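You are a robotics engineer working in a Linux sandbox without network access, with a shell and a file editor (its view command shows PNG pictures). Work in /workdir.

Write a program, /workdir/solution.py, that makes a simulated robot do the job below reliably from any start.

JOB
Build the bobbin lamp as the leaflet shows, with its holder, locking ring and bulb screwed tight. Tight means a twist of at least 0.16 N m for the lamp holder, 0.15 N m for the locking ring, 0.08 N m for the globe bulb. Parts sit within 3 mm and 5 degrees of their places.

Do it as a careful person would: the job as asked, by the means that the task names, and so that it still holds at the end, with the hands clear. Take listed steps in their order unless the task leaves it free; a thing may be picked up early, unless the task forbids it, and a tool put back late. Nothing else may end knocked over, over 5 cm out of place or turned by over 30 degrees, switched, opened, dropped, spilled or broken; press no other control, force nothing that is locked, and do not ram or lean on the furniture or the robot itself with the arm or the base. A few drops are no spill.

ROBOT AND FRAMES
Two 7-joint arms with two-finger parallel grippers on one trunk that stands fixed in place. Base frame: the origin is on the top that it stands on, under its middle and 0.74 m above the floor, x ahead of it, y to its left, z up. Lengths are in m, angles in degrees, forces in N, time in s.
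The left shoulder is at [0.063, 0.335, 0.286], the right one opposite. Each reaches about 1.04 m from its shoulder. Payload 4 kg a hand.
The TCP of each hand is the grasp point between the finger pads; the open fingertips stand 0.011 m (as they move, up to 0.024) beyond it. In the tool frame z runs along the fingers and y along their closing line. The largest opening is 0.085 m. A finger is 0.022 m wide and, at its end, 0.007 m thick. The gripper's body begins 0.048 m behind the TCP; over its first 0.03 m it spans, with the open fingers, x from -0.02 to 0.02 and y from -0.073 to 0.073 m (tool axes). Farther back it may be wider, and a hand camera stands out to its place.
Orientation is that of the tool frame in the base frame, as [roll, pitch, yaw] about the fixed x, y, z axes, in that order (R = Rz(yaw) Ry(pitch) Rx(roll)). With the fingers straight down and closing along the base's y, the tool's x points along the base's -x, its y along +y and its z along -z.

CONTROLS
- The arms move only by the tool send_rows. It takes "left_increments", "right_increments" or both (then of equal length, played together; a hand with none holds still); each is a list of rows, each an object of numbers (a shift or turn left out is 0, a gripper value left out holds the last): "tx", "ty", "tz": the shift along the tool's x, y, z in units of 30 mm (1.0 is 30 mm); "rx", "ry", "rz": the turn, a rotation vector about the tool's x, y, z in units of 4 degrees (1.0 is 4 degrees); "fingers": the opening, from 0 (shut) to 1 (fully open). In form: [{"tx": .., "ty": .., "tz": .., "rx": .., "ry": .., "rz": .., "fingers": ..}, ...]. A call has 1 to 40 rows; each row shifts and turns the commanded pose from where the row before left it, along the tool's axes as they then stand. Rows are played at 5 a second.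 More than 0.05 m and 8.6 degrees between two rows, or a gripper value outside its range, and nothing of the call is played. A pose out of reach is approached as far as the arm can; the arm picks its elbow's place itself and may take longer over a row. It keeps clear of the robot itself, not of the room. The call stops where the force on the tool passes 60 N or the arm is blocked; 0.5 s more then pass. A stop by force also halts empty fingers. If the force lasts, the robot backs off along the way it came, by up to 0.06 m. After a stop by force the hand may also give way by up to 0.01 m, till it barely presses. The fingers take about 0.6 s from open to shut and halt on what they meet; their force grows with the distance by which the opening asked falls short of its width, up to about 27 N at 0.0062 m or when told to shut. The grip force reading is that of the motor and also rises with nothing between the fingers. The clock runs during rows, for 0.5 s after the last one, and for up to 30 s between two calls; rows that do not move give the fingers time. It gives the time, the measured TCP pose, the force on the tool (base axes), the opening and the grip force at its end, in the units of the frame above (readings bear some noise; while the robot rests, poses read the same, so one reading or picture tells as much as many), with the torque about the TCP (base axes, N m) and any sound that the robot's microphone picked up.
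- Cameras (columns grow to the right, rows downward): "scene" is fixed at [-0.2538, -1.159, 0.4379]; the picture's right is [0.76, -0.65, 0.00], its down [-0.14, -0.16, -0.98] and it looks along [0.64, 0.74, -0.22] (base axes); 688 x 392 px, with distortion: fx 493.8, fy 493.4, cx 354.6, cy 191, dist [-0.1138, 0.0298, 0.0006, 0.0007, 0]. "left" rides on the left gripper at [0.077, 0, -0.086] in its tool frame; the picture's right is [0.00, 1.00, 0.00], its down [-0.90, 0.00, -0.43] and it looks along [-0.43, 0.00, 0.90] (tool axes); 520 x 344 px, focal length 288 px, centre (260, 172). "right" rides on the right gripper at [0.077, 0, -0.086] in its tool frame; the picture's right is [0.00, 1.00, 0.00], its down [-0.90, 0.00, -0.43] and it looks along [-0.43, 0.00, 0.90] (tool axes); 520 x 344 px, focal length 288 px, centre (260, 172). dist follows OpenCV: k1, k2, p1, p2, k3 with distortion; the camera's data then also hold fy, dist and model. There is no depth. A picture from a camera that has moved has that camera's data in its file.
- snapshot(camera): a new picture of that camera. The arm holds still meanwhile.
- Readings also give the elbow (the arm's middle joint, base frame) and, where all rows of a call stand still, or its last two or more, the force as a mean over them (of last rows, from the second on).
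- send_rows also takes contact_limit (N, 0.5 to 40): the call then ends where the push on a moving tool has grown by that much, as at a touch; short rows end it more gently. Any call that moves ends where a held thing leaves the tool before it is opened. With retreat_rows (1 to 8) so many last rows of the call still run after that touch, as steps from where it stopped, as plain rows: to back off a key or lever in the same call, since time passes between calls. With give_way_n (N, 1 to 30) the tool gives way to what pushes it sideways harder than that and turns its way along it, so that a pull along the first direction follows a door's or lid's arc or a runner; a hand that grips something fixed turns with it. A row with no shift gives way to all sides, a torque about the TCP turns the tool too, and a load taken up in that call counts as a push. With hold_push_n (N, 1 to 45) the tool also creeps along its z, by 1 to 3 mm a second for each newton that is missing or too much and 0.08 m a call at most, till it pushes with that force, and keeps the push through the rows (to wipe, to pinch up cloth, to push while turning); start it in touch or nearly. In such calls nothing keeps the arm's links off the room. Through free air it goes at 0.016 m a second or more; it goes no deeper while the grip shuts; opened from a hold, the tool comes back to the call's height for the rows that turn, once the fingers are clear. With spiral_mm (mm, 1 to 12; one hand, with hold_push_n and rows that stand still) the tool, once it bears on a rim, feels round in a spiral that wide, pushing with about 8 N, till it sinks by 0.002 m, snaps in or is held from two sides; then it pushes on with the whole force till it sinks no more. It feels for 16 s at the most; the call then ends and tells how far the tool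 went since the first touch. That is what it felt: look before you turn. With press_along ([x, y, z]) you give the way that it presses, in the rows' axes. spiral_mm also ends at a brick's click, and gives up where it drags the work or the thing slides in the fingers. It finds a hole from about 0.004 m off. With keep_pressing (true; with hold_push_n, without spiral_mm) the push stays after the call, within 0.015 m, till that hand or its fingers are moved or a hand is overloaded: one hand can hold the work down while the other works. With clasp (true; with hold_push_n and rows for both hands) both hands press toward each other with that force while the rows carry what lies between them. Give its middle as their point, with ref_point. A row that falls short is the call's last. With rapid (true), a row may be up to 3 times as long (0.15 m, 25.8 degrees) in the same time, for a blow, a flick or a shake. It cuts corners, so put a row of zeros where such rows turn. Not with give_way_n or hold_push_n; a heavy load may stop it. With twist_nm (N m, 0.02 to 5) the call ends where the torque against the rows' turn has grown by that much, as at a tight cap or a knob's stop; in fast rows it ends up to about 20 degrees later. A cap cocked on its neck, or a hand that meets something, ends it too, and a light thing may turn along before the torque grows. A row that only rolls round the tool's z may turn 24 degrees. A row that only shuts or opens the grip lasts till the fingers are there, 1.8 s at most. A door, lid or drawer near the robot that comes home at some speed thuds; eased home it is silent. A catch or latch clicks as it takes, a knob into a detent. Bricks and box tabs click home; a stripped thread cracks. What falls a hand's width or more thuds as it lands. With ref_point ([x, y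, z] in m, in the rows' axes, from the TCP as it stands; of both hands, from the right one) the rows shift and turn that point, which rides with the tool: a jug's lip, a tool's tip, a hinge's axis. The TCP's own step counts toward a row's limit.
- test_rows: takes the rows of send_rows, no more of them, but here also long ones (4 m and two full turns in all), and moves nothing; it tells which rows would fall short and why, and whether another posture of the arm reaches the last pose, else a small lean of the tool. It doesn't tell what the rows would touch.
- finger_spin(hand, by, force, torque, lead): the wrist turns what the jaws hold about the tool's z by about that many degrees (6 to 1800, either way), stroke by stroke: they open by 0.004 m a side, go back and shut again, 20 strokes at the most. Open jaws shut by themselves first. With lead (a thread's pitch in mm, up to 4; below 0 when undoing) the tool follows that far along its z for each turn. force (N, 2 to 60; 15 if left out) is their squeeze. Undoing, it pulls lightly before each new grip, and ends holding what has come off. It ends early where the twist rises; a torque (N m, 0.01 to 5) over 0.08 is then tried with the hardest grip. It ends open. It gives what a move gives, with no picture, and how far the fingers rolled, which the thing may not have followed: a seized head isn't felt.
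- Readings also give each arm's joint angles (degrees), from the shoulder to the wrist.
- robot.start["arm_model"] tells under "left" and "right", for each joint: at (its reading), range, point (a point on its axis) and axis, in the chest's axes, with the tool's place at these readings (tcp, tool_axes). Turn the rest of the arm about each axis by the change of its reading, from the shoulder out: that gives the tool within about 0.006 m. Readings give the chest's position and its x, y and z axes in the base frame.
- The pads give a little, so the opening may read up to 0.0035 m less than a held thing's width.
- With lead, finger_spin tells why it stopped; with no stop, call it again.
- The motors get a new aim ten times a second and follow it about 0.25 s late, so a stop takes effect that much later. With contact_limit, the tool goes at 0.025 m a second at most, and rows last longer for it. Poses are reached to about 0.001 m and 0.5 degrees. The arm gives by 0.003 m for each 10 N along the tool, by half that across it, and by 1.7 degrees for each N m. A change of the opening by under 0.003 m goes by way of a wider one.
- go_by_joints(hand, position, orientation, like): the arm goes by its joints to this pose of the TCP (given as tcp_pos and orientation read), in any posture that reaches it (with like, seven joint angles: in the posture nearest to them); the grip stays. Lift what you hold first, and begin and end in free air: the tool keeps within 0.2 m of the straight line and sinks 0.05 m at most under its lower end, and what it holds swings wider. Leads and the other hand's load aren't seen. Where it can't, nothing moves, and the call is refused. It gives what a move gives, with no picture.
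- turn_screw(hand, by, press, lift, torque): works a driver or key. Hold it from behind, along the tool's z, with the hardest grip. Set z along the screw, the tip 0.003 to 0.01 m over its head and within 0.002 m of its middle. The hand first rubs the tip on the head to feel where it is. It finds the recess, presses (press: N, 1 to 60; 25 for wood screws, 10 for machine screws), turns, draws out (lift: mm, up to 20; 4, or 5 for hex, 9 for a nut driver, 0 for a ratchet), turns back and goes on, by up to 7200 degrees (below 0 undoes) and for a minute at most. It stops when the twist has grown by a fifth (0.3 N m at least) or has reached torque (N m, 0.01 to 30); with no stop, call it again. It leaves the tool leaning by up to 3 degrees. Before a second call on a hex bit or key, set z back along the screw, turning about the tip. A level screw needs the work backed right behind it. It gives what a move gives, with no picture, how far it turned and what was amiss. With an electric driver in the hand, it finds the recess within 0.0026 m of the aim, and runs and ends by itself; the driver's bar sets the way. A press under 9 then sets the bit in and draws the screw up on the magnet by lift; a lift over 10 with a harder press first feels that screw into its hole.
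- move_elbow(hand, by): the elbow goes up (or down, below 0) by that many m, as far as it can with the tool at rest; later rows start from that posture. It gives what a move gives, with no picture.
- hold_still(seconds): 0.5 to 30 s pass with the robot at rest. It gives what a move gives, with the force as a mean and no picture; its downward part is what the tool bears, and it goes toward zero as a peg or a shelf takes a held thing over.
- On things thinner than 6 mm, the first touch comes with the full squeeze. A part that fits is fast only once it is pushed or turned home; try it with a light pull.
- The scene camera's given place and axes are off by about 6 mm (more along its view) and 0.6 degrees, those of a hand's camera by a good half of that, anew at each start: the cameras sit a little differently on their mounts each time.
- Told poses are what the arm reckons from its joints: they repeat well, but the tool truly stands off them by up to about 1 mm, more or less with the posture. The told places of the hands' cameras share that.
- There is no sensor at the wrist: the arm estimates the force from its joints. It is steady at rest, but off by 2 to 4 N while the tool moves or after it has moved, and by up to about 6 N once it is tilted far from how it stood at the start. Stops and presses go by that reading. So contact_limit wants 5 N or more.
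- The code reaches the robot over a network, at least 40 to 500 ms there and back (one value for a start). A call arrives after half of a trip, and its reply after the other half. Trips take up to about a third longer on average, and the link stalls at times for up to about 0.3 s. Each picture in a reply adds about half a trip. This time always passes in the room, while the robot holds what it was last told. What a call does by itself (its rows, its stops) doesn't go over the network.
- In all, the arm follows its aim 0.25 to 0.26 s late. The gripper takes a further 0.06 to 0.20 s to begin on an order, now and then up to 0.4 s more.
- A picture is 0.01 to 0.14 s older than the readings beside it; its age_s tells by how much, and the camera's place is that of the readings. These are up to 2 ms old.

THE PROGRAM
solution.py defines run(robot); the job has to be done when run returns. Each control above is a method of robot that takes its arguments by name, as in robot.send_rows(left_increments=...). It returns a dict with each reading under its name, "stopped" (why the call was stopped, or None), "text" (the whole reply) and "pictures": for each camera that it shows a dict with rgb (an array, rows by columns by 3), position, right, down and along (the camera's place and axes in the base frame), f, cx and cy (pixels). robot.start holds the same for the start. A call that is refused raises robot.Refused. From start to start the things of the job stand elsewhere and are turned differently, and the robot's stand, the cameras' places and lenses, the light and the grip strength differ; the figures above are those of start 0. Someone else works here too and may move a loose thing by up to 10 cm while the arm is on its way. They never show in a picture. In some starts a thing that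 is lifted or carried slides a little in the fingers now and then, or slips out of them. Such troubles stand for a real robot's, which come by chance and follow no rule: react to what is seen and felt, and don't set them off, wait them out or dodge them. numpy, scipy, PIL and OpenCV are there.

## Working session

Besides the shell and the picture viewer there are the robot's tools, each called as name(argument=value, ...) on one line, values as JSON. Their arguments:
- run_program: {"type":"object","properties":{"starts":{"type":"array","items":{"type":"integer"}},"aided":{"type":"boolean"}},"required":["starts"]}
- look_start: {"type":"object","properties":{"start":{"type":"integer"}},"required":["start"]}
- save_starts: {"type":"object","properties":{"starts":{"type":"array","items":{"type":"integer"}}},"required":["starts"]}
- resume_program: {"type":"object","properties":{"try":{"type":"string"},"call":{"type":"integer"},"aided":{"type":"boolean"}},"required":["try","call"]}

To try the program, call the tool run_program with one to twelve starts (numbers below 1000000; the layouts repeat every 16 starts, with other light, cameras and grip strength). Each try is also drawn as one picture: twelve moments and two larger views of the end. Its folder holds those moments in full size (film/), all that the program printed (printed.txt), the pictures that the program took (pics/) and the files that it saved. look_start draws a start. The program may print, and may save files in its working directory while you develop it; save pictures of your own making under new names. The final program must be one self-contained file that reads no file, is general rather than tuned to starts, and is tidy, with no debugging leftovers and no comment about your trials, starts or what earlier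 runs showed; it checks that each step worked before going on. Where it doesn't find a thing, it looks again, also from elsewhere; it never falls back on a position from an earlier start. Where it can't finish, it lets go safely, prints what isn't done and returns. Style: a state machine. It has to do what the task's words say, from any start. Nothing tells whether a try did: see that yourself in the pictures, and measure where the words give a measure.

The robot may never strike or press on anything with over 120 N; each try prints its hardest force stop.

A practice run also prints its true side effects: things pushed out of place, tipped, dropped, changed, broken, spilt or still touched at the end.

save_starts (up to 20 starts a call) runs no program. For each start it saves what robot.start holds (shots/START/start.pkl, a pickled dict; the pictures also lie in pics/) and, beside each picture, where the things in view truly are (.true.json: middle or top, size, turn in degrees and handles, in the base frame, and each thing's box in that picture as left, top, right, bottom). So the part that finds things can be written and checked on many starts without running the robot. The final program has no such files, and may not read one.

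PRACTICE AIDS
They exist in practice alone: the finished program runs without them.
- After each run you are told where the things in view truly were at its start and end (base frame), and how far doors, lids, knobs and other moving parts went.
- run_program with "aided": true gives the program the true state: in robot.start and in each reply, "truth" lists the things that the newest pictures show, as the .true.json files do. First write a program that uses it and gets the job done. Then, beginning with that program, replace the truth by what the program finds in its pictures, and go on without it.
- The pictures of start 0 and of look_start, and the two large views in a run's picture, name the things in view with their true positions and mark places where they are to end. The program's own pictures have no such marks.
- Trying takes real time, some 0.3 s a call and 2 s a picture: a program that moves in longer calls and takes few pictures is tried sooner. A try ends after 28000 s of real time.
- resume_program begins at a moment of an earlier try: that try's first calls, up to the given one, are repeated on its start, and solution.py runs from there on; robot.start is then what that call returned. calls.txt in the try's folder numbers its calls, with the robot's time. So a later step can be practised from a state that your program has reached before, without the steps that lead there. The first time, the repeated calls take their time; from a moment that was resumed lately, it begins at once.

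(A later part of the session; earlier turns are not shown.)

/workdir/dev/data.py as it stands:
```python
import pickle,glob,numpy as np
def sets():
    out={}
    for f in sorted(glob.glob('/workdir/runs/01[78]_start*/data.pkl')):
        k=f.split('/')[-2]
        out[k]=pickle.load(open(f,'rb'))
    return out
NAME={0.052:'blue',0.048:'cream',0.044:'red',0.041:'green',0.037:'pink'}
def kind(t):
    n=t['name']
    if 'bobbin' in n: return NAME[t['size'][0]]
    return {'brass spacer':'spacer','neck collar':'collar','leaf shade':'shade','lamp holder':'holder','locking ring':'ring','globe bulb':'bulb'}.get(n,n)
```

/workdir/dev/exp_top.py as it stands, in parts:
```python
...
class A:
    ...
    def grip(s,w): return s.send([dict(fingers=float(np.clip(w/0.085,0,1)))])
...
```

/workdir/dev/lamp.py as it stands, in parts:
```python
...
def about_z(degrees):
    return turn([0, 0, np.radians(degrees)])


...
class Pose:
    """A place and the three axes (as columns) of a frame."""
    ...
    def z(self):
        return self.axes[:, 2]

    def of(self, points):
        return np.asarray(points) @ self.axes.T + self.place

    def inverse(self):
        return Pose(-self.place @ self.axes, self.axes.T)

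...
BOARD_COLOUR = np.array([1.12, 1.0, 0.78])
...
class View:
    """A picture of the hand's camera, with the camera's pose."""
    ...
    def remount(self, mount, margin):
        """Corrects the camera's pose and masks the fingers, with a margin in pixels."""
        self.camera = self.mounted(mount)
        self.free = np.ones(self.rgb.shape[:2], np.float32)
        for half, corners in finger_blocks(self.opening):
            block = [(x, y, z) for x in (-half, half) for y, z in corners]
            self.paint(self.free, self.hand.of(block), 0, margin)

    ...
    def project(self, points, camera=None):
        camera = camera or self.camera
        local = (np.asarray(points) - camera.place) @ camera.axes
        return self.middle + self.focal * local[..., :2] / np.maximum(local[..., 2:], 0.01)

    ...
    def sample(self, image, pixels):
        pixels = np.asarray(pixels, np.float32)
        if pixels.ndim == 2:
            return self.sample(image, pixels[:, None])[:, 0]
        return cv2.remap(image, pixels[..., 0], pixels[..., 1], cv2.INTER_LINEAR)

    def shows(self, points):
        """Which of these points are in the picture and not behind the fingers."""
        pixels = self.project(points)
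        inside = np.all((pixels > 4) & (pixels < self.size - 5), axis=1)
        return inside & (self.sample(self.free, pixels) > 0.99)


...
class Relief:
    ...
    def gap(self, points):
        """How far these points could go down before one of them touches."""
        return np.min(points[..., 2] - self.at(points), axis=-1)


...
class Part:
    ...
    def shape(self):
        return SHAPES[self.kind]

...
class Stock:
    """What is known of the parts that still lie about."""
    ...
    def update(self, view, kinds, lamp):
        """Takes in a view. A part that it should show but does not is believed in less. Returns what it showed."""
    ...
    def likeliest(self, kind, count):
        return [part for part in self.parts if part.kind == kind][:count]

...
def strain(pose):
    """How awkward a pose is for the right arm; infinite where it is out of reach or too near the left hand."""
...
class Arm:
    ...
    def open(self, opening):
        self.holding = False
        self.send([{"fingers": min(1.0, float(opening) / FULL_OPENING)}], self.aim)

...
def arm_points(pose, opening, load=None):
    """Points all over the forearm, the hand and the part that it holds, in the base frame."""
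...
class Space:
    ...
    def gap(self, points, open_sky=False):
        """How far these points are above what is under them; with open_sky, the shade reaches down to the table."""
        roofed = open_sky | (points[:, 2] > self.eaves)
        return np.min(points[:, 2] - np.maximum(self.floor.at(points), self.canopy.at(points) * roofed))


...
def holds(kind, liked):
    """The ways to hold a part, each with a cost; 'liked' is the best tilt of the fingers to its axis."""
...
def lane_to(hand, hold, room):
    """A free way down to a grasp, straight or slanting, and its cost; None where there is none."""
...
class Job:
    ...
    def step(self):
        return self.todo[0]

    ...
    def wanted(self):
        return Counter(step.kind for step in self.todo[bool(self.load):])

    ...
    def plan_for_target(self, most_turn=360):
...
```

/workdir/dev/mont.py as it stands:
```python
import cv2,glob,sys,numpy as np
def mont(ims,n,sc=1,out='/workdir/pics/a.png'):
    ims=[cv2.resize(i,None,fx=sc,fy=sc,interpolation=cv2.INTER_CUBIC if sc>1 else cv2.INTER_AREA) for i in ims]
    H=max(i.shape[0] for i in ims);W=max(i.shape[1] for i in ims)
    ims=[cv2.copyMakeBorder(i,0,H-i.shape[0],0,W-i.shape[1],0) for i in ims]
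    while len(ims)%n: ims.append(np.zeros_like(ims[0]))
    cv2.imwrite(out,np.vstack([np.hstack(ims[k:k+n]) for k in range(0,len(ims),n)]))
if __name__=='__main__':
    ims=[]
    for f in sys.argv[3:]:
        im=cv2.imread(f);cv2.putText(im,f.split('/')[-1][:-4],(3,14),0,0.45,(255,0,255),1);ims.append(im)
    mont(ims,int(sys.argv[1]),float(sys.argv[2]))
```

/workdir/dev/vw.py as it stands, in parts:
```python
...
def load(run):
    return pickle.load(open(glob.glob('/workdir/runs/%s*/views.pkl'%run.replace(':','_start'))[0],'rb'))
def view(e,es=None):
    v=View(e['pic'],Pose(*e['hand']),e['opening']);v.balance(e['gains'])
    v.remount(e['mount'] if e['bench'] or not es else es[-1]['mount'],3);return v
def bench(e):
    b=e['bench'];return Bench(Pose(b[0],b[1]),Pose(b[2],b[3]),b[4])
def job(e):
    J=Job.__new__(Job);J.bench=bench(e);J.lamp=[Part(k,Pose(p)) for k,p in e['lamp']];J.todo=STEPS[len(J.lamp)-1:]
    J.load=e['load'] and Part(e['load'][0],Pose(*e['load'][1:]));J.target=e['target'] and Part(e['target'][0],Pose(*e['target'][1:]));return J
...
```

View /workdir/pics/a.png

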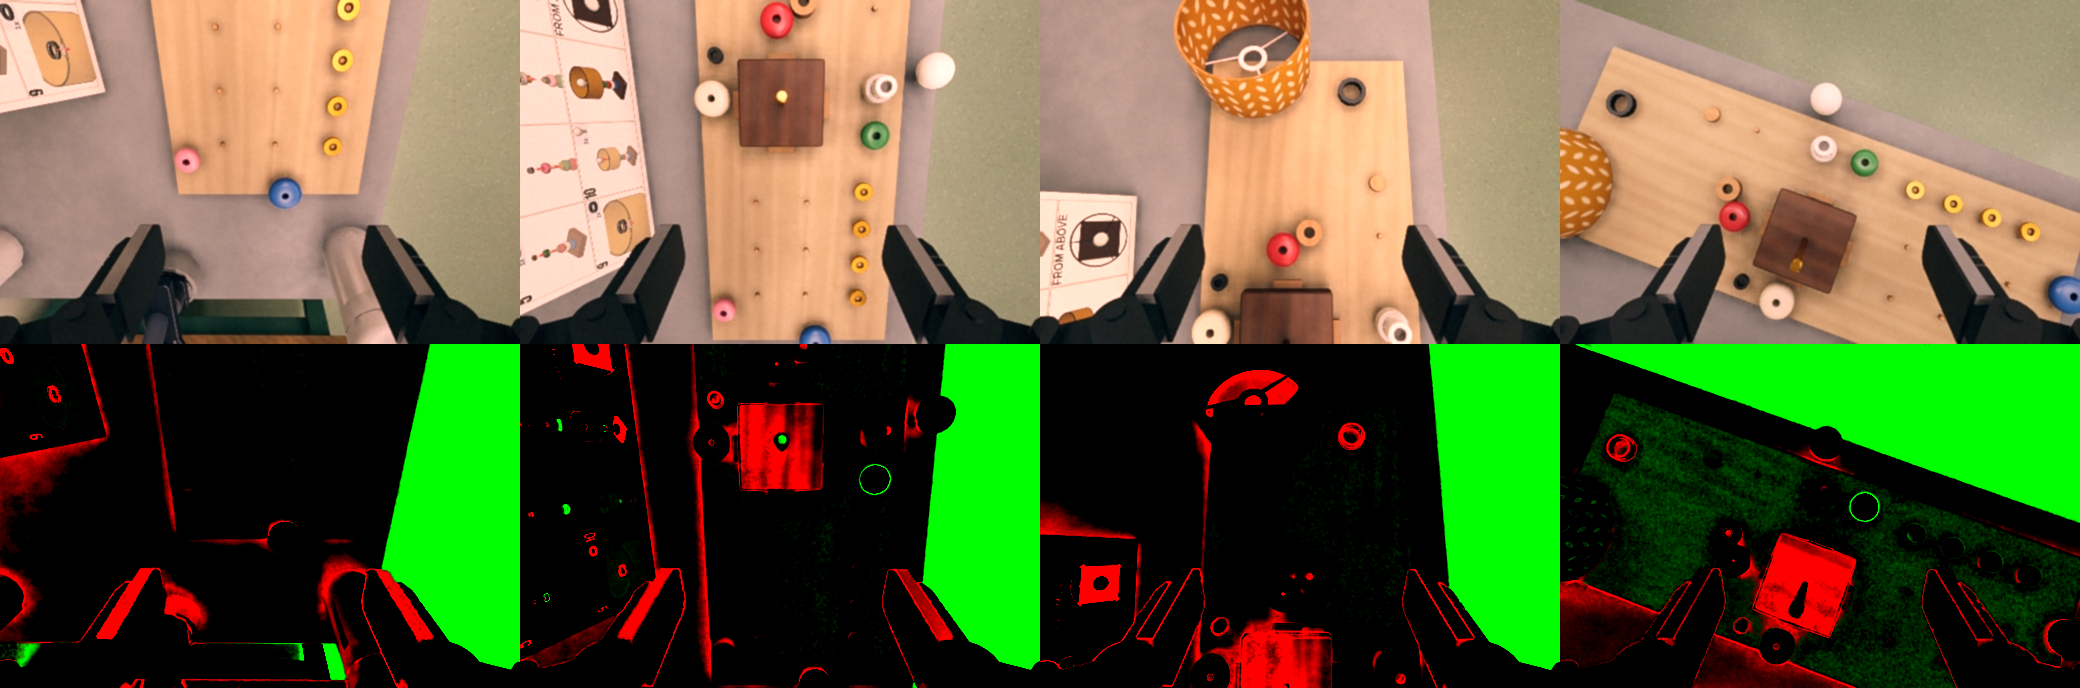

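```bash
cd /workdir && cat > dev/t22.py <<'E'
from vw import *
import glob
for f in sorted(glob.glob('/workdir/runs/02[0-9]_start*/views.pkl')):
    es=pickle.load(open(f,'rb'))
    if es[0]['state']!='survey': continue
    o=[]
    for e in es[:4]:
        v=View(e['pic'],Pose(*e['hand']),e['opening']);v.remount(np.zeros(6),12)
        g=np.stack(np.meshgrid(np.arange(.2,.96,.01),np.arange(-.32,-.04,.01),[.012]),-1).reshape(-1,3)
        g=g[v.shows(g)];c=np.median(v.sample(v.rgb,v.project(g)),0);o.append(c)
    c=np.median(o,0);h=cv2.cvtColor(np.float32([[c]]),cv2.COLOR_RGB2HSV)[0,0]
    print(f.split('/')[-2],c.round(),'r/g %.2f b/g %.2f'%(c[0]/c[1],c[2]/c[1]),'h%.0f s%.2f'%(h[0],h[1]),'G',[int(x[1]) for x in o],'used',(BOARD_COLOUR/es[3]['gains']).round(), 'clip%.3f'%np.mean(es[1]['pic']['rgb'].max(2)>=254))
E
python dev/t22.py; ls shots; ls shots/0 shots/0/pics
```

```text
0
1
10
11
12
13
14
15
2
3
4
5
6
7
8
9
shots/0:
pics
start.pkl

shots/0/pics:
000_left.json
000_left.png
000_left.true.json
000_right.json
000_right.png
000_right.true.json
000_scene.json
000_scene.png
000_scene.true.jsonTraceback (most recent call last):
  File "/workdir/dev/t22.py", line 5, in <module>
    if es[0]['state']!='survey': continue
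       ~~^^^
IndexError: list index out of range
```

save_starts(starts=[200,201,202,203,204,205,206,207,208,209,210,211,212,213,214,215,216,217,218,219])

```text
shots/200: start.pkl, pics/000_scene.true.json, pics/000_right.true.json, pics/000_left.true.json
shots/201: start.pkl, pics/000_scene.true.json, pics/000_right.true.json, pics/000_left.true.json
shots/202: start.pkl, pics/000_scene.true.json, pics/000_right.true.json, pics/000_left.true.json
shots/203: start.pkl, pics/000_scene.true.json, pics/000_right.true.json, pics/000_left.true.json
shots/204: start.pkl, pics/000_scene.true.json, pics/000_right.true.json, pics/000_left.true.json
shots/205: start.pkl, pics/000_scene.true.json, pics/000_right.true.json, pics/000_left.true.json
shots/206: start.pkl, pics/000_scene.true.json, pics/000_right.true.json, pics/000_left.true.json
shots/207: start.pkl, pics/000_scene.true.json, pics/000_right.true.json, pics/000_left.true.json
shots/208: start.pkl, pics/000_scene.true.json, pics/000_right.true.json, pics/000_left.true.json
shots/209: start.pkl, pics/000_scene.true.json, pics/000_right.true.json, pics/000_left.true.json
shots/210: start.pkl, pics/000_scene.true.json, pics/000_right.true.json, pics/000_left.true.json
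shots/211: start.pkl, pics/000_scene.true.json, pics/000_right.true.json, pics/000_left.true.json
shots/212: start.pkl, pics/000_scene.true.json, pics/000_right.true.json, pics/000_left.true.json
shots/213: start.pkl, pics/000_scene.true.json, pics/000_right.true.json, pics/000_left.true.json
shots/214: start.pkl, pics/000_scene.true.json, pics/000_right.true.json, pics/000_left.true.json
shots/215: start.pkl, pics/000_scene.true.json, pics/000_right.true.json, pics/000_left.true.json
shots/216: start.pkl, pics/000_scene.true.json, pics/000_right.true.json, pics/000_left.true.json
shots/217: start.pkl, pics/000_scene.true.json, pics/000_right.true.json, pics/000_left.true.json
shots/218: start.pkl, pics/000_scene.true.json, pics/000_right.true.json, pics/000_left.true.json
shots/219: start.pkl, pics/000_scene.true.json, pics/000_right.true.json, pics/000_left.true.json
```

save_starts(starts=[220,221,222,223,224,225,226,227,228,229,230,231,232,233,234,235,236,237,238,239])

```text
shots/220: start.pkl, pics/000_scene.true.json, pics/000_right.true.json, pics/000_left.true.json
shots/221: start.pkl, pics/000_scene.true.json, pics/000_right.true.json, pics/000_left.true.json
shots/222: start.pkl, pics/000_scene.true.json, pics/000_right.true.json, pics/000_left.true.json
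shots/223: start.pkl, pics/000_scene.true.json, pics/000_right.true.json, pics/000_left.true.json
shots/224: start.pkl, pics/000_scene.true.json, pics/000_right.true.json, pics/000_left.true.json
shots/225: start.pkl, pics/000_scene.true.json, pics/000_right.true.json, pics/000_left.true.json
shots/226: start.pkl, pics/000_scene.true.json, pics/000_right.true.json, pics/000_left.true.json
shots/227: start.pkl, pics/000_scene.true.json, pics/000_right.true.json, pics/000_left.true.json
shots/228: start.pkl, pics/000_scene.true.json, pics/000_right.true.json, pics/000_left.true.json
shots/229: start.pkl, pics/000_scene.true.json, pics/000_right.true.json, pics/000_left.true.json
shots/230: start.pkl, pics/000_scene.true.json, pics/000_right.true.json, pics/000_left.true.json
shots/231: start.pkl, pics/000_scene.true.json, pics/000_right.true.json, pics/000_left.true.json
shots/232: start.pkl, pics/000_scene.true.json, pics/000_right.true.json, pics/000_left.true.json
shots/233: start.pkl, pics/000_scene.true.json, pics/000_right.true.json, pics/000_left.true.json
shots/234: start.pkl, pics/000_scene.true.json, pics/000_right.true.json, pics/000_left.true.json
shots/235: start.pkl, pics/000_scene.true.json, pics/000_right.true.json, pics/000_left.true.json
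shots/236: start.pkl, pics/000_scene.true.json, pics/000_right.true.json, pics/000_left.true.json
shots/237: start.pkl, pics/000_scene.true.json, pics/000_right.true.json, pics/000_left.true.json
shots/238: start.pkl, pics/000_scene.true.json, pics/000_right.true.json, pics/000_left.true.json
shots/239: start.pkl, pics/000_scene.true.json, pics/000_right.true.json, pics/000_left.true.json
```

save_starts(starts=[240,241,242,243,244,245,246,247,248,249,250,251,252,253,254,255,256,257,258,259])

```text
shots/240: start.pkl, pics/000_scene.true.json, pics/000_right.true.json, pics/000_left.true.json
shots/241: start.pkl, pics/000_scene.true.json, pics/000_right.true.json, pics/000_left.true.json
shots/242: start.pkl, pics/000_scene.true.json, pics/000_right.true.json, pics/000_left.true.json
shots/243: start.pkl, pics/000_scene.true.json, pics/000_right.true.json, pics/000_left.true.json
shots/244: start.pkl, pics/000_scene.true.json, pics/000_right.true.json, pics/000_left.true.json
shots/245: start.pkl, pics/000_scene.true.json, pics/000_right.true.json, pics/000_left.true.json
shots/246: start.pkl, pics/000_scene.true.json, pics/000_right.true.json, pics/000_left.true.json
shots/247: start.pkl, pics/000_scene.true.json, pics/000_right.true.json, pics/000_left.true.json
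shots/248: start.pkl, pics/000_scene.true.json, pics/000_right.true.json, pics/000_left.true.json
shots/249: start.pkl, pics/000_scene.true.json, pics/000_right.true.json, pics/000_left.true.json
shots/250: start.pkl, pics/000_scene.true.json, pics/000_right.true.json, pics/000_left.true.json
shots/251: start.pkl, pics/000_scene.true.json, pics/000_right.true.json, pics/000_left.true.json
shots/252: start.pkl, pics/000_scene.true.json, pics/000_right.true.json, pics/000_left.true.json
shots/253: start.pkl, pics/000_scene.true.json, pics/000_right.true.json, pics/000_left.true.json
shots/254: start.pkl, pics/000_scene.true.json, pics/000_right.true.json, pics/000_left.true.json
shots/255: start.pkl, pics/000_scene.true.json, pics/000_right.true.json, pics/000_left.true.json
shots/256: start.pkl, pics/000_scene.true.json, pics/000_right.true.json, pics/000_left.true.json
shots/257: start.pkl, pics/000_scene.true.json, pics/000_right.true.json, pics/000_left.true.json
shots/258: start.pkl, pics/000_scene.true.json, pics/000_right.true.json, pics/000_left.true.json
shots/259: start.pkl, pics/000_scene.true.json, pics/000_right.true.json, pics/000_left.true.json
```

save_starts(starts=[260,261,262,263,264,265,266,267,268,269,270,271,272,273,274,275,276,277,278,279])

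```text
shots/260: start.pkl, pics/000_scene.true.json, pics/000_right.true.json, pics/000_left.true.json
shots/261: start.pkl, pics/000_scene.true.json, pics/000_right.true.json, pics/000_left.true.json
shots/262: start.pkl, pics/000_scene.true.json, pics/000_right.true.json, pics/000_left.true.json
shots/263: start.pkl, pics/000_scene.true.json, pics/000_right.true.json, pics/000_left.true.json
shots/264: start.pkl, pics/000_scene.true.json, pics/000_right.true.json, pics/000_left.true.json
shots/265: start.pkl, pics/000_scene.true.json, pics/000_right.true.json, pics/000_left.true.json
shots/266: start.pkl, pics/000_scene.true.json, pics/000_right.true.json, pics/000_left.true.json
shots/267: start.pkl, pics/000_scene.true.json, pics/000_right.true.json, pics/000_left.true.json
shots/268: start.pkl, pics/000_scene.true.json, pics/000_right.true.json, pics/000_left.true.json
shots/269: start.pkl, pics/000_scene.true.json, pics/000_right.true.json, pics/000_left.true.json
shots/270: start.pkl, pics/000_scene.true.json, pics/000_right.true.json, pics/000_left.true.json
shots/271: start.pkl, pics/000_scene.true.json, pics/000_right.true.json, pics/000_left.true.json
shots/272: start.pkl, pics/000_scene.true.json, pics/000_right.true.json, pics/000_left.true.json
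shots/273: start.pkl, pics/000_scene.true.json, pics/000_right.true.json, pics/000_left.true.json
shots/274: start.pkl, pics/000_scene.true.json, pics/000_right.true.json, pics/000_left.true.json
shots/275: start.pkl, pics/000_scene.true.json, pics/000_right.true.json, pics/000_left.true.json
shots/276: start.pkl, pics/000_scene.true.json, pics/000_right.true.json, pics/000_left.true.json
shots/277: start.pkl, pics/000_scene.true.json, pics/000_right.true.json, pics/000_left.true.json
shots/278: start.pkl, pics/000_scene.true.json, pics/000_right.true.json, pics/000_left.true.json
shots/279: start.pkl, pics/000_scene.true.json, pics/000_right.true.json, pics/000_left.true.json
```

```bash
cd /workdir && sed -i "s/    if es\[0\]\['state'\]/    if not es or es[0]['state']/" dev/t22.py && python dev/t22.py
```

```text
020_start17 [179. 163. 120.] r/g 1.10 b/g 0.74 h44 s0.33 G [162, 159, 163, 164] used [182. 168. 126.] clip0.000
020_start22 [189. 164. 122.] r/g 1.15 b/g 0.74 h38 s0.35 G [175, 164, 163, 161] used [189. 167. 126.] clip0.001
021_start16 [172. 154. 113.] r/g 1.12 b/g 0.74 h41 s0.34 G [166, 156, 150, 147] used [166. 151. 113.] clip0.000
021_start17 [179. 163. 120.] r/g 1.10 b/g 0.74 h44 s0.33 G [162, 159, 163, 163] used [182. 168. 126.] clip0.000
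021_start19 [152. 138. 101.] r/g 1.11 b/g 0.73 h43 s0.34 G [143, 135, 127, 139] used [156. 143. 105.] clip0.000
021_start22 [189. 164. 122.] r/g 1.15 b/g 0.74 h37 s0.35 G [175, 164, 163, 161] used [190. 168. 126.] clip0.001
022_start16 [172. 154. 113.] r/g 1.12 b/g 0.74 h41 s0.34 G [166, 156, 150, 146] used [166. 151. 113.] clip0.000
022_start18 [168. 150. 113.] r/g 1.12 b/g 0.75 h40 s0.33 G [139, 142, 161, 157] used [179. 161. 123.] clip0.000
022_start19 [152. 138. 101.] r/g 1.11 b/g 0.73 h43 s0.34 G [143, 136, 128, 139] used [156. 143. 105.] clip0.000
022_start20 [167. 149. 111.] r/g 1.12 b/g 0.75 h41 s0.33 G [152, 139, 146, 170] used [193. 175. 132.] clip0.000
022_start21 [169. 152. 112.] r/g 1.11 b/g 0.74 h42 s0.34 G [151, 148, 153, 154] used [174. 158. 118.] clip0.000
022_start22 [189. 164. 122.] r/g 1.15 b/g 0.74 h37 s0.35 G [175, 164, 163, 161] used [190. 168. 126.] clip0.001
022_start23 [221. 192. 138.] r/g 1.15 b/g 0.72 h39 s0.38 G [209, 178, 185, 197] used [234. 206. 152.] clip0.061
022_start24 [185. 162. 116.] r/g 1.14 b/g 0.72 h40 s0.37 G [178, 154, 158, 164] used [190. 168. 123.] clip0.000
022_start25 [184. 161. 115.] r/g 1.14 b/g 0.71 h41 s0.37 G [154, 161, 162, 161] used [186. 166. 121.] clip0.001
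022_start26 [167. 143. 105.] r/g 1.16 b/g 0.73 h37 s0.37 G [147, 138, 139, 147] used [177. 157. 117.] clip0.000
022_start27 [180. 156. 113.] r/g 1.16 b/g 0.72 h38 s0.38 G [153, 159, 157, 154] used [180. 159. 117.] clip0.001
022_start29 [186. 160. 117.] r/g 1.16 b/g 0.73 h37 s0.37 G [161, 158, 151, 161] used [193. 167. 123.] clip0.000
025_start20 [167. 149. 111.] r/g 1.12 b/g 0.75 h41 s0.33 G [152, 140, 145, 170] used [193. 175. 133.] clip0.000
025_start25 [184. 161. 115.] r/g 1.14 b/g 0.71 h40 s0.37 G [154, 161, 163, 161] used [186. 166. 121.] clip0.001
025_start26 [167. 144. 105.] r/g 1.16 b/g 0.73 h38 s0.37 G [147, 138, 139, 147] used [178. 158. 117.] clip0.000
025_start28 [172. 151. 112.] r/g 1.14 b/g 0.75 h38 s0.35 G [144, 142, 156, 162] used [186. 166. 126.] clip0.000
025_start30 [177. 155. 113.] r/g 1.14 b/g 0.73 h40 s0.36 G [163, 156, 148, 153] used [178. 158. 115.] clip0.000
025_start31 [187. 161. 116.] r/g 1.16 b/g 0.72 h38 s0.38 G [162, 160, 159, 161] used [191. 167. 122.] clip0.000
025_start38 [176. 151. 110.] r/g 1.17 b/g 0.73 h37 s0.37 G [157, 152, 145, 148] used [178. 155. 115.] clip0.001
025_start44 [188. 166. 121.] r/g 1.13 b/g 0.73 h41 s0.35 G [175, 164, 164, 167] used [190. 171. 126.] clip0.000
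025_start45 [170. 154. 114.] r/g 1.10 b/g 0.74 h43 s0.33 G [171, 156, 138, 152] used [171. 156. 116.] clip0.000
025_start46 [188. 161. 122.] r/g 1.17 b/g 0.76 h35 s0.35 G [164, 151, 157, 169] used [198. 173. 134.] clip0.000
025_start47 [172. 156. 117.] r/g 1.11 b/g 0.75 h42 s0.32 G [157, 163, 154, 152] used [170. 156. 118.] clip0.001
025_start5 [159. 151. 117.] r/g 1.05 b/g 0.77 h48 s0.27 G [168, 148, 147, 153] used [159. 153. 119.] clip0.000
026_start48 [170. 146. 105.] r/g 1.17 b/g 0.72 h37 s0.39 G [159, 140, 136, 151] used [178. 155. 113.] clip0.000
026_start49 [186. 168. 127.] r/g 1.11 b/g 0.76 h41 s0.32 G [171, 154, 163, 174] used [193. 177. 135.] clip0.000
026_start50 [178. 158. 116.] r/g 1.13 b/g 0.74 h40 s0.35 G [163, 156, 158, 157] used [179. 161. 121.] clip0.000
026_start51 [174. 152. 115.] r/g 1.14 b/g 0.75 h38 s0.34 G [161, 147, 140, 156] used [182. 161. 122.] clip0.000
026_start52 [199. 151. 103.] r/g 1.32 b/g 0.69 h30 s0.48 G [155, 143, 149, 152] used [169. 153. 113.] clip0.003
026_start53 [173. 149. 112.] r/g 1.17 b/g 0.75 h36 s0.36 G [147, 150, 139, 164] used [195. 169. 128.] clip0.000
026_start54 [229. 207. 158.] r/g 1.11 b/g 0.76 h41 s0.31 G [212, 204, 210, 196] used [223. 204. 157.] clip0.122
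026_start55 [178. 152. 112.] r/g 1.17 b/g 0.73 h37 s0.37 G [165, 144, 148, 155] used [186. 163. 122.] clip0.000
```

```bash
cd /workdir && cat > dev/t23.py <<'E'
from tl import *
import pickle,os
rows=[]
for s in sorted(map(int,os.listdir('/workdir/shots'))):
    st=pickle.load(open('/workdir/shots/%d/start.pkl'%s,'rb'));p=st['pictures']['right']
    hand=Pose(np.array(st['right_tcp_pos']),Rotation.from_euler('xyz',st['right_orientation'],degrees=True).as_matrix())
    v=View(p,hand,.085);v.remount(np.zeros(6),12)
    g=np.stack(np.meshgrid(np.arange(.2,.96,.005),np.arange(-.32,-.04,.005),[.012]),-1).reshape(-1,3)
    g=g[v.shows(g)]
    raw=np.float32(p['rgb']);G=raw[...,1]
    noise=np.median(abs(G-cv2.medianBlur(p['rgb'][...,1].copy(),3)).reshape(43,8,65,8).mean((1,3)))
    gm=lambda s:np.hypot(*np.gradient(cv2.GaussianBlur(G,(0,0),s)))
    a,b=gm(.5),gm(2);m=b>np.percentile(b,98);sharp=np.percentile(a[m],80)/np.percentile(b[m],80)
    c=np.median(v.sample(v.rgb,v.project(g)),0) if len(g)>50 else np.full(3,np.nan)
    rows.append((s,len(g),*c,c[0]/c[1],c[2]/c[1],noise,sharp,np.mean(raw.max(2)>=254),np.median(G),p['f'],*(np.median(raw[G>60],0)/np.median(raw[G>60],0)[1])[[0,2]]))
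R=np.array(rows);names='s n R G B r/g b/g noise sharp clip medG f allr allb'.split()
for k in range(3,len(names)):
    ok=R[~np.isnan(R[:,k])];o=ok[np.argsort(ok[:,k])]
    print(names[k],'low',' '.join('%d:%.2f'%(r[0],r[k]) for r in o[:6]),'| med %.2f |'%np.median(o[:,k]),'high',' '.join('%d:%.2f'%(r[0],r[k]) for r in o[-6:]))
print(np.isnan(R[:,2]).sum())
E
python dev/t23.py
```

```text
G low 266:137.41 234:138.99 8:142.54 279:143.32 223:146.71 205:147.29 | med 162.61 | high 219:186.27 270:187.09 252:189.96 240:193.31 259:200.56 237:228.74
B low 266:102.52 205:103.56 251:104.72 239:105.71 209:105.72 279:106.00 | med 122.54 | high 225:138.06 256:141.49 240:142.18 252:144.32 259:150.76 237:185.70
r/g low 255:1.00 237:1.01 12:1.02 276:1.03 5:1.03 257:1.04 | med 1.11 | high 233:1.17 247:1.17 267:1.17 272:1.17 222:1.20 214:1.21
b/g low 13:0.70 219:0.70 214:0.70 205:0.70 239:0.70 267:0.70 | med 0.74 | high 276:0.79 12:0.79 202:0.79 257:0.80 255:0.80 237:0.81
noise low 261:0.44 232:0.48 13:0.50 11:0.56 202:0.58 205:0.58 | med 0.99 | high 259:1.58 209:1.58 266:1.58 223:1.59 212:1.69 211:1.72
sharp low 232:1.76 224:1.84 251:1.90 200:1.91 5:1.91 261:1.92 | med 2.36 | high 218:2.95 279:2.95 214:3.03 241:3.03 252:3.05 216:3.06
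clip low 0:0.00 1:0.00 2:0.00 3:0.00 5:0.00 6:0.00 | med 0.00 | high 259:0.00 218:0.00 216:0.00 247:0.00 252:0.00 219:0.00
medG low 0:122.00 234:122.00 210:126.00 266:127.00 249:131.00 12:132.00 | med 147.00 | high 215:164.00 270:167.00 259:169.00 240:169.00 252:170.00 237:192.00
f low 0:288.00 1:288.00 2:288.00 3:288.00 4:288.00 5:288.00 | med 288.00 | high 274:288.00 275:288.00 276:288.00 277:288.00 278:288.00 279:288.00
allr low 255:0.85 12:0.85 237:0.86 257:0.88 5:0.88 276:0.89 | med 0.94 | high 218:1.00 214:1.00 272:1.00 267:1.00 271:1.01 222:1.02
allb low 205:0.76 243:0.77 239:0.77 13:0.77 267:0.77 222:0.77 | med 0.81 | high 12:0.86 216:0.86 236:0.86 257:0.88 237:0.88 255:0.88
0
```

```bash
cd /workdir && grep -n -A8 "SEARCH spacer #158" runs/026_start49/log.txt | cut -c1-200; grep -n -B8 -A8 "SEARCH bulb #364" runs/026_start55/log.txt | cut -c1-200; SC=2 W=420 N=4 python dev/vw.py 026:49/160,162 026:55/366,368; for s in 48 50 51 53 54 55; do echo == $s; grep -A6 "RECOVER" runs/026_start$s/log.txt | grep -A0 -E "plan a" | cut -c1-100;  grep -A8 "RECOVER" runs/026_start$s/log.txt | grep -E "RECOVER|seen" | cut -c1-100; done
```

```text
150:  274 SEARCH spacer #158 
151-  276 CHOOSE spacer #160 
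152-  276 APPROACH spacer #160 
153-  276    NO PLAN
154-  276   !! FAILED no free grasp, looking again
155-  276 SEARCH spacer #160 
156-  278 CHOOSE spacer #162 
157-  278 APPROACH spacer #162 
158-  278    NO PLAN
333-  822 GRASP bulb #356 
334-  824    shut w43.6 off (-0.3,-0.3,0.2)
335-  828 CARRY bulb #360 
336-  830    #361 send_rows (609.6,-40.5,379.3) F (0.2,-0.6,-0.5) w51.5 q (28,46,1,22,-1,107,-8) heard: thud 
337-  830   INJECT drop in carry (609.6,-40.5,379.3)
338-  832 RECOVER bulb #362 
339-  832    open at (33.3,111.6,366.3) F (-0.7,-0.1,0.4)
340-  833   !! FAILED it slipped out of the fingers
341:  834 SEARCH bulb #364 
342-  838 CHOOSE bulb #366 
343-  838 APPROACH bulb #366 
344-  838    NO PLAN
345-  838   !! FAILED no free grasp, looking again
346-  838 SEARCH bulb #366 
347-  843 CHOOSE bulb #368 q3=11
348-  843 APPROACH bulb #368 q3=11
349-  843    NO PLAN
== 48
   92    plan a-0 roll-8 held(0.0,0.0,19.4) way(0.0,0.0,1.0)
--
  191    plan a10 roll-11 held(0.0,0.0,19.4) way(0.0,0.0,1.0)
--
  238    plan a-0 roll-33 held(0.0,0.0,15.7) way(0.0,0.0,1.0)
--
  431    plan a-0 roll81 held(0.0,0.0,20.8) way(0.0,0.0,1.0)
   87 RECOVER spacer #46 
   97    #52 seen True (451,-275,24) s0.86 err(-0.2,0.7,-0.1) tilt 0/0
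  186 RECOVER spacer #96 
  195    #102 seen True (330,-275,24) s0.82 err(-0.2,0.7,-0.2) tilt 0/0
  233 RECOVER red #128 
  242    #134 seen True (370,-127,21) s0.68 err(-1.1,-0.1,-0.5) tilt 0/0
  372 RECOVER pink #214 q3=-21
  384    #220 seen True (391,-20,21) s0.57 err(-0.0,2.0,3.9) tilt 52/52
  387    #222 seen True (391,-20,20) s0.53 err(-0.1,1.7,2.7) tilt 53/52
  426 RECOVER collar #247 
  437    #253 seen True (519,-257,18) s0.92 err(0.6,-0.2,-0.2) tilt 0/0
  494 RECOVER holder #279 
  511    #285 seen True (913,-244,41) s0.79 err(0.1,0.6,0.1) tilt 0/0
  513    #287 seen True (913,-245,41) s0.80 err(0.0,0.4,0.0) tilt 0/0
  692 RECOVER ring #338 
  704    #344 seen True (516,-301,18) s0.89 err(0.5,1.2,-0.3) tilt 0/0
  706    #346 seen True (517,-301,18) s0.82 err(0.6,1.3,-0.0) tilt 0/0
== 50
  381    plan a10 roll-4 held(0.0,0.0,22.8) way(0.0,0.0,1.0)
--
  426    plan a-0 roll5 held(0.0,0.0,31.4) way(0.0,0.0,1.0)
--
  581    plan a-20 roll10 held(-17.3,84.0,56.5) way(0.0,0.0,1.0)
  138 RECOVER cream #64 q3=32
  151    #71 seen True (259,-364,11) s0.59 err(0.2,0.3,0.6) tilt 0/0
  376 RECOVER collar #206 q3=-11
  384    #212 seen True (252,-199,18) s0.92 err(-0.5,-0.3,0.0) tilt 0/0
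  422 RECOVER holder #239 
  431    #245 seen True (638,-56,41) s0.91 err(-0.0,-0.0,0.0) tilt 0/0
  575 RECOVER shade #277 
  584    #283 seen True (758,-163,62) s0.85 err(-0.7,0.2,0.8) tilt 0/0
  742 RECOVER bulb #333 
== 51
  241    plan a10 roll-11 held(0.0,0.0,19.4) way(0.0,0.0,1.0)
--
  400    plan a10 roll33 held(6.0,0.0,20.8) way(0.0,0.0,1.0)
--
  756    plan a50 roll-97 held(0.0,0.0,13.3) way(-0.4,0.2,0.9)
  235 RECOVER spacer #117 q3=14
  245    #123 seen True (329,-277,24) s0.75 err(-1.2,0.2,-0.2) tilt 0/0
  394 RECOVER collar #204 q3=18
  404    #210 seen True (319,-298,18) s0.86 err(-0.7,-0.3,-0.1) tilt 0/0
  750 RECOVER bulb #311 q3=-9
  764    #317 seen True (542,12,26) s0.69 err(-1.1,-0.1,3.7) tilt 71/73
== 53
  173    plan a-0 roll9 held(0.0,0.0,19.4) way(0.0,0.0,1.0)
--
  417    plan a-0 roll1 held(0.0,0.0,31.4) way(0.0,0.0,1.0)
--
  572    plan a-30 roll40 held(-25.2,84.0,52.8) way(-0.3,-0.4,0.9)
--
  741    plan a-10 roll7 held(0.0,0.0,13.3) way(0.0,0.0,1.0)
  168 RECOVER spacer #83 
  177    #89 seen True (406,-265,24) s0.83 err(1.1,1.2,2.9) tilt 0/22
  412 RECOVER holder #235 q3=-10
  421    #241 seen True (411,-136,41) s0.92 err(0.2,0.1,-0.1) tilt 0/0
  562 RECOVER shade #272 
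  580    #278 seen True (910,-90,62) s0.90 err(-0.8,0.7,0.7) tilt 0/0
  736 RECOVER bulb #328 
  744    #334 seen True (736,-44,65) s0.77 err(-0.3,0.5,-0.3) tilt 0/0
== 54
  172    plan a10 roll-1 held(0.0,0.0,19.4) way(0.0,0.0,1.0)
--
  280    plan a-0 roll2 held(0.0,0.0,16.3) way(0.0,0.0,1.0)
--
  329    plan a20 roll-14 held(0.0,0.0,19.4) way(0.0,0.0,1.0)
--
  404    plan a10 roll4 held(0.0,0.0,22.8) way(0.0,0.0,1.0)
  167 RECOVER spacer #88 
  176    #94 seen True (329,-277,24) s0.79 err(-0.8,-1.2,-0.2) tilt 0/0
  275 RECOVER green #157 
  284    #163 seen True (471,-112,22) s0.80 err(-1.1,-1.5,-0.4) tilt 0/0
  324 RECOVER spacer #189 
  332    #195 seen True (269,-278,24) s0.66 err(-0.3,-0.8,-0.3) tilt 0/0
  398 RECOVER collar #239 
  407    #245 seen True (249,-237,18) s0.92 err(-0.3,-1.5,-0.1) tilt 0/0
== 55
  146    plan a10 roll6 held(0.0,0.0,14.9) way(0.0,0.0,1.0)
--
  225    plan a-0 roll-9 held(0.0,0.0,19.4) way(0.0,0.0,1.0)
--
  374    plan a20 roll-14 held(0.0,0.0,19.4) way(0.0,0.0,1.0)
--
  457    plan a-0 roll11 held(0.0,0.0,20.8) way(0.0,0.0,1.0)
--
  505    plan a-0 roll0 held(0.0,0.0,31.4) way(0.0,0.0,1.0)
--
  697    plan a10 roll-68 held(3.0,0.0,20.8) way(0.3,-0.2,0.9)
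  137 RECOVER cream #64 q3=22
  151    #70 seen True (306,-313,23) s0.65 err(-2.0,-0.2,0.6) tilt 0/0
  216 RECOVER spacer #96 
  229    #104 seen True (388,-276,24) s0.86 err(-1.6,0.1,-0.0) tilt 0/0
  368 RECOVER spacer #184 
  378    #190 seen True (268,-276,24) s0.70 err(-1.7,0.0,-0.2) tilt 0/0
  451 RECOVER collar #234 
  461    #240 seen True (304,-46,18) s0.84 err(-1.5,-1.0,-0.0) tilt 0/0
  500 RECOVER holder #266 
  508    #272 seen True (405,-134,41) s0.89 err(-1.7,0.2,-0.1) tilt 0/0
  689 RECOVER ring #324 q3=11
  703    #330 seen True (512,-266,18) s0.93 err(-1.5,0.3,0.1) tilt 0/0
  832 RECOVER bulb #362 
```

View /workdir/pics/a.png

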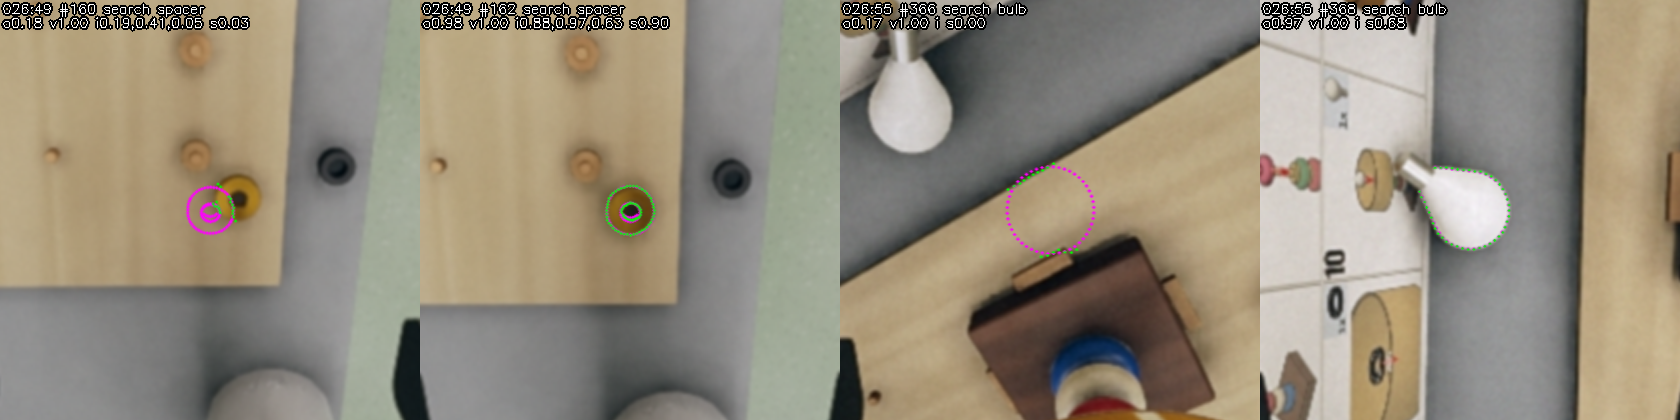

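```bash
cd /workdir && cat > dev/t24.py <<'E'
from vw import *
import lamp as L, time
from collections import Counter
def setup(run,n):
    es=load(run);e=next(x for x in es if x['n']==n);v=view(e);J=job(e);J.shunned=[];J.load=None
    J.stock=Stock(J.bench)
    for x in es[:4]:
        w=view(x,es);w.remount(e['mount'],3);J.stock.update(w,J.wanted(),J.lamp[:1])
    J.stock.parts=[p for p in J.stock.parts if p.kind!=J.step.kind]
    J.stock.update(v,J.wanted(),J.lamp);J.target=J.stock.likeliest(J.step.kind,1)[0]
    J.arm=type('A',(),{})();J.arm.aim=v.hand
    return J
if __name__=='__main__':
  for run,n in (('026:49',162),('026:55',368)):
    J=setup(run,n);p=J.target;print(p.kind,p.pose.place,p.pose.z,J.bench.leaflet)
    room=J.room(without=p);C=Counter();best=[]
    turned=[p.pose*Pose(np.zeros(3),about_z(h)) for h in range(0,360,10)]
    for hold,cost in holds(p.kind,0):
        for hand in (q*hold.part.pose.inverse() for q in turned):
            if hand.z[2]>=-.4: continue
            if strain(hand)==np.inf: C['strain']+=1;continue
            g=room.tight.gap(arm_points(hand,hold.grip.width));best.append(round(g*1e3,1))
            if g<.0008: C['gap']+=1;continue
            C['lane' if not lane_to(hand,hold,room) else 'ok']+=1
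    print(C,sorted(best)[-8:], 'own gap',room.tight.gap(p.pose.of(p.shape.skin)))
    t=time.time();g=J.plan_for_target();print(g and (g.lane[0].place,g.lane[0].z,g.hold.part.pose.place),time.time()-t)
E
python dev/t24.py
```

```text
spacer [ 0.244  -0.3008  0.016 ] [0. 0. 1.] [[0.381  0.0931 0.    ]
 [0.3622 0.2268 0.265 ]
 [0.7993 0.1519 0.    ]
 [0.7805 0.2856 0.265 ]]
Counter({'strain': 2104, 'gap': 560}) [np.float64(-0.1), np.float64(-0.1), np.float64(-0.1), np.float64(-0.1), np.float64(-0.1), np.float64(-0.1), np.float64(-0.1), np.float64(-0.1)] own gap -5.879438217532007e-07
None 0.3711690902709961
bulb [0.5654 0.036  0.0214] [-0.5878 -0.7951  0.1493] [[0.4182 0.0705 0.    ]
 [0.4229 0.2054 0.265 ]
 [0.8414 0.0558 0.    ]
 [0.8461 0.1907 0.265 ]]
Counter({'strain': 1017, 'gap': 613, 'lane': 2}) [np.float64(-3.7), np.float64(-3.5), np.float64(-3.2), np.float64(-1.9), np.float64(-1.2), np.float64(-1.0), np.float64(4.1), np.float64(7.5)] own gap -0.04130429436754367
None 0.3736460208892822
```

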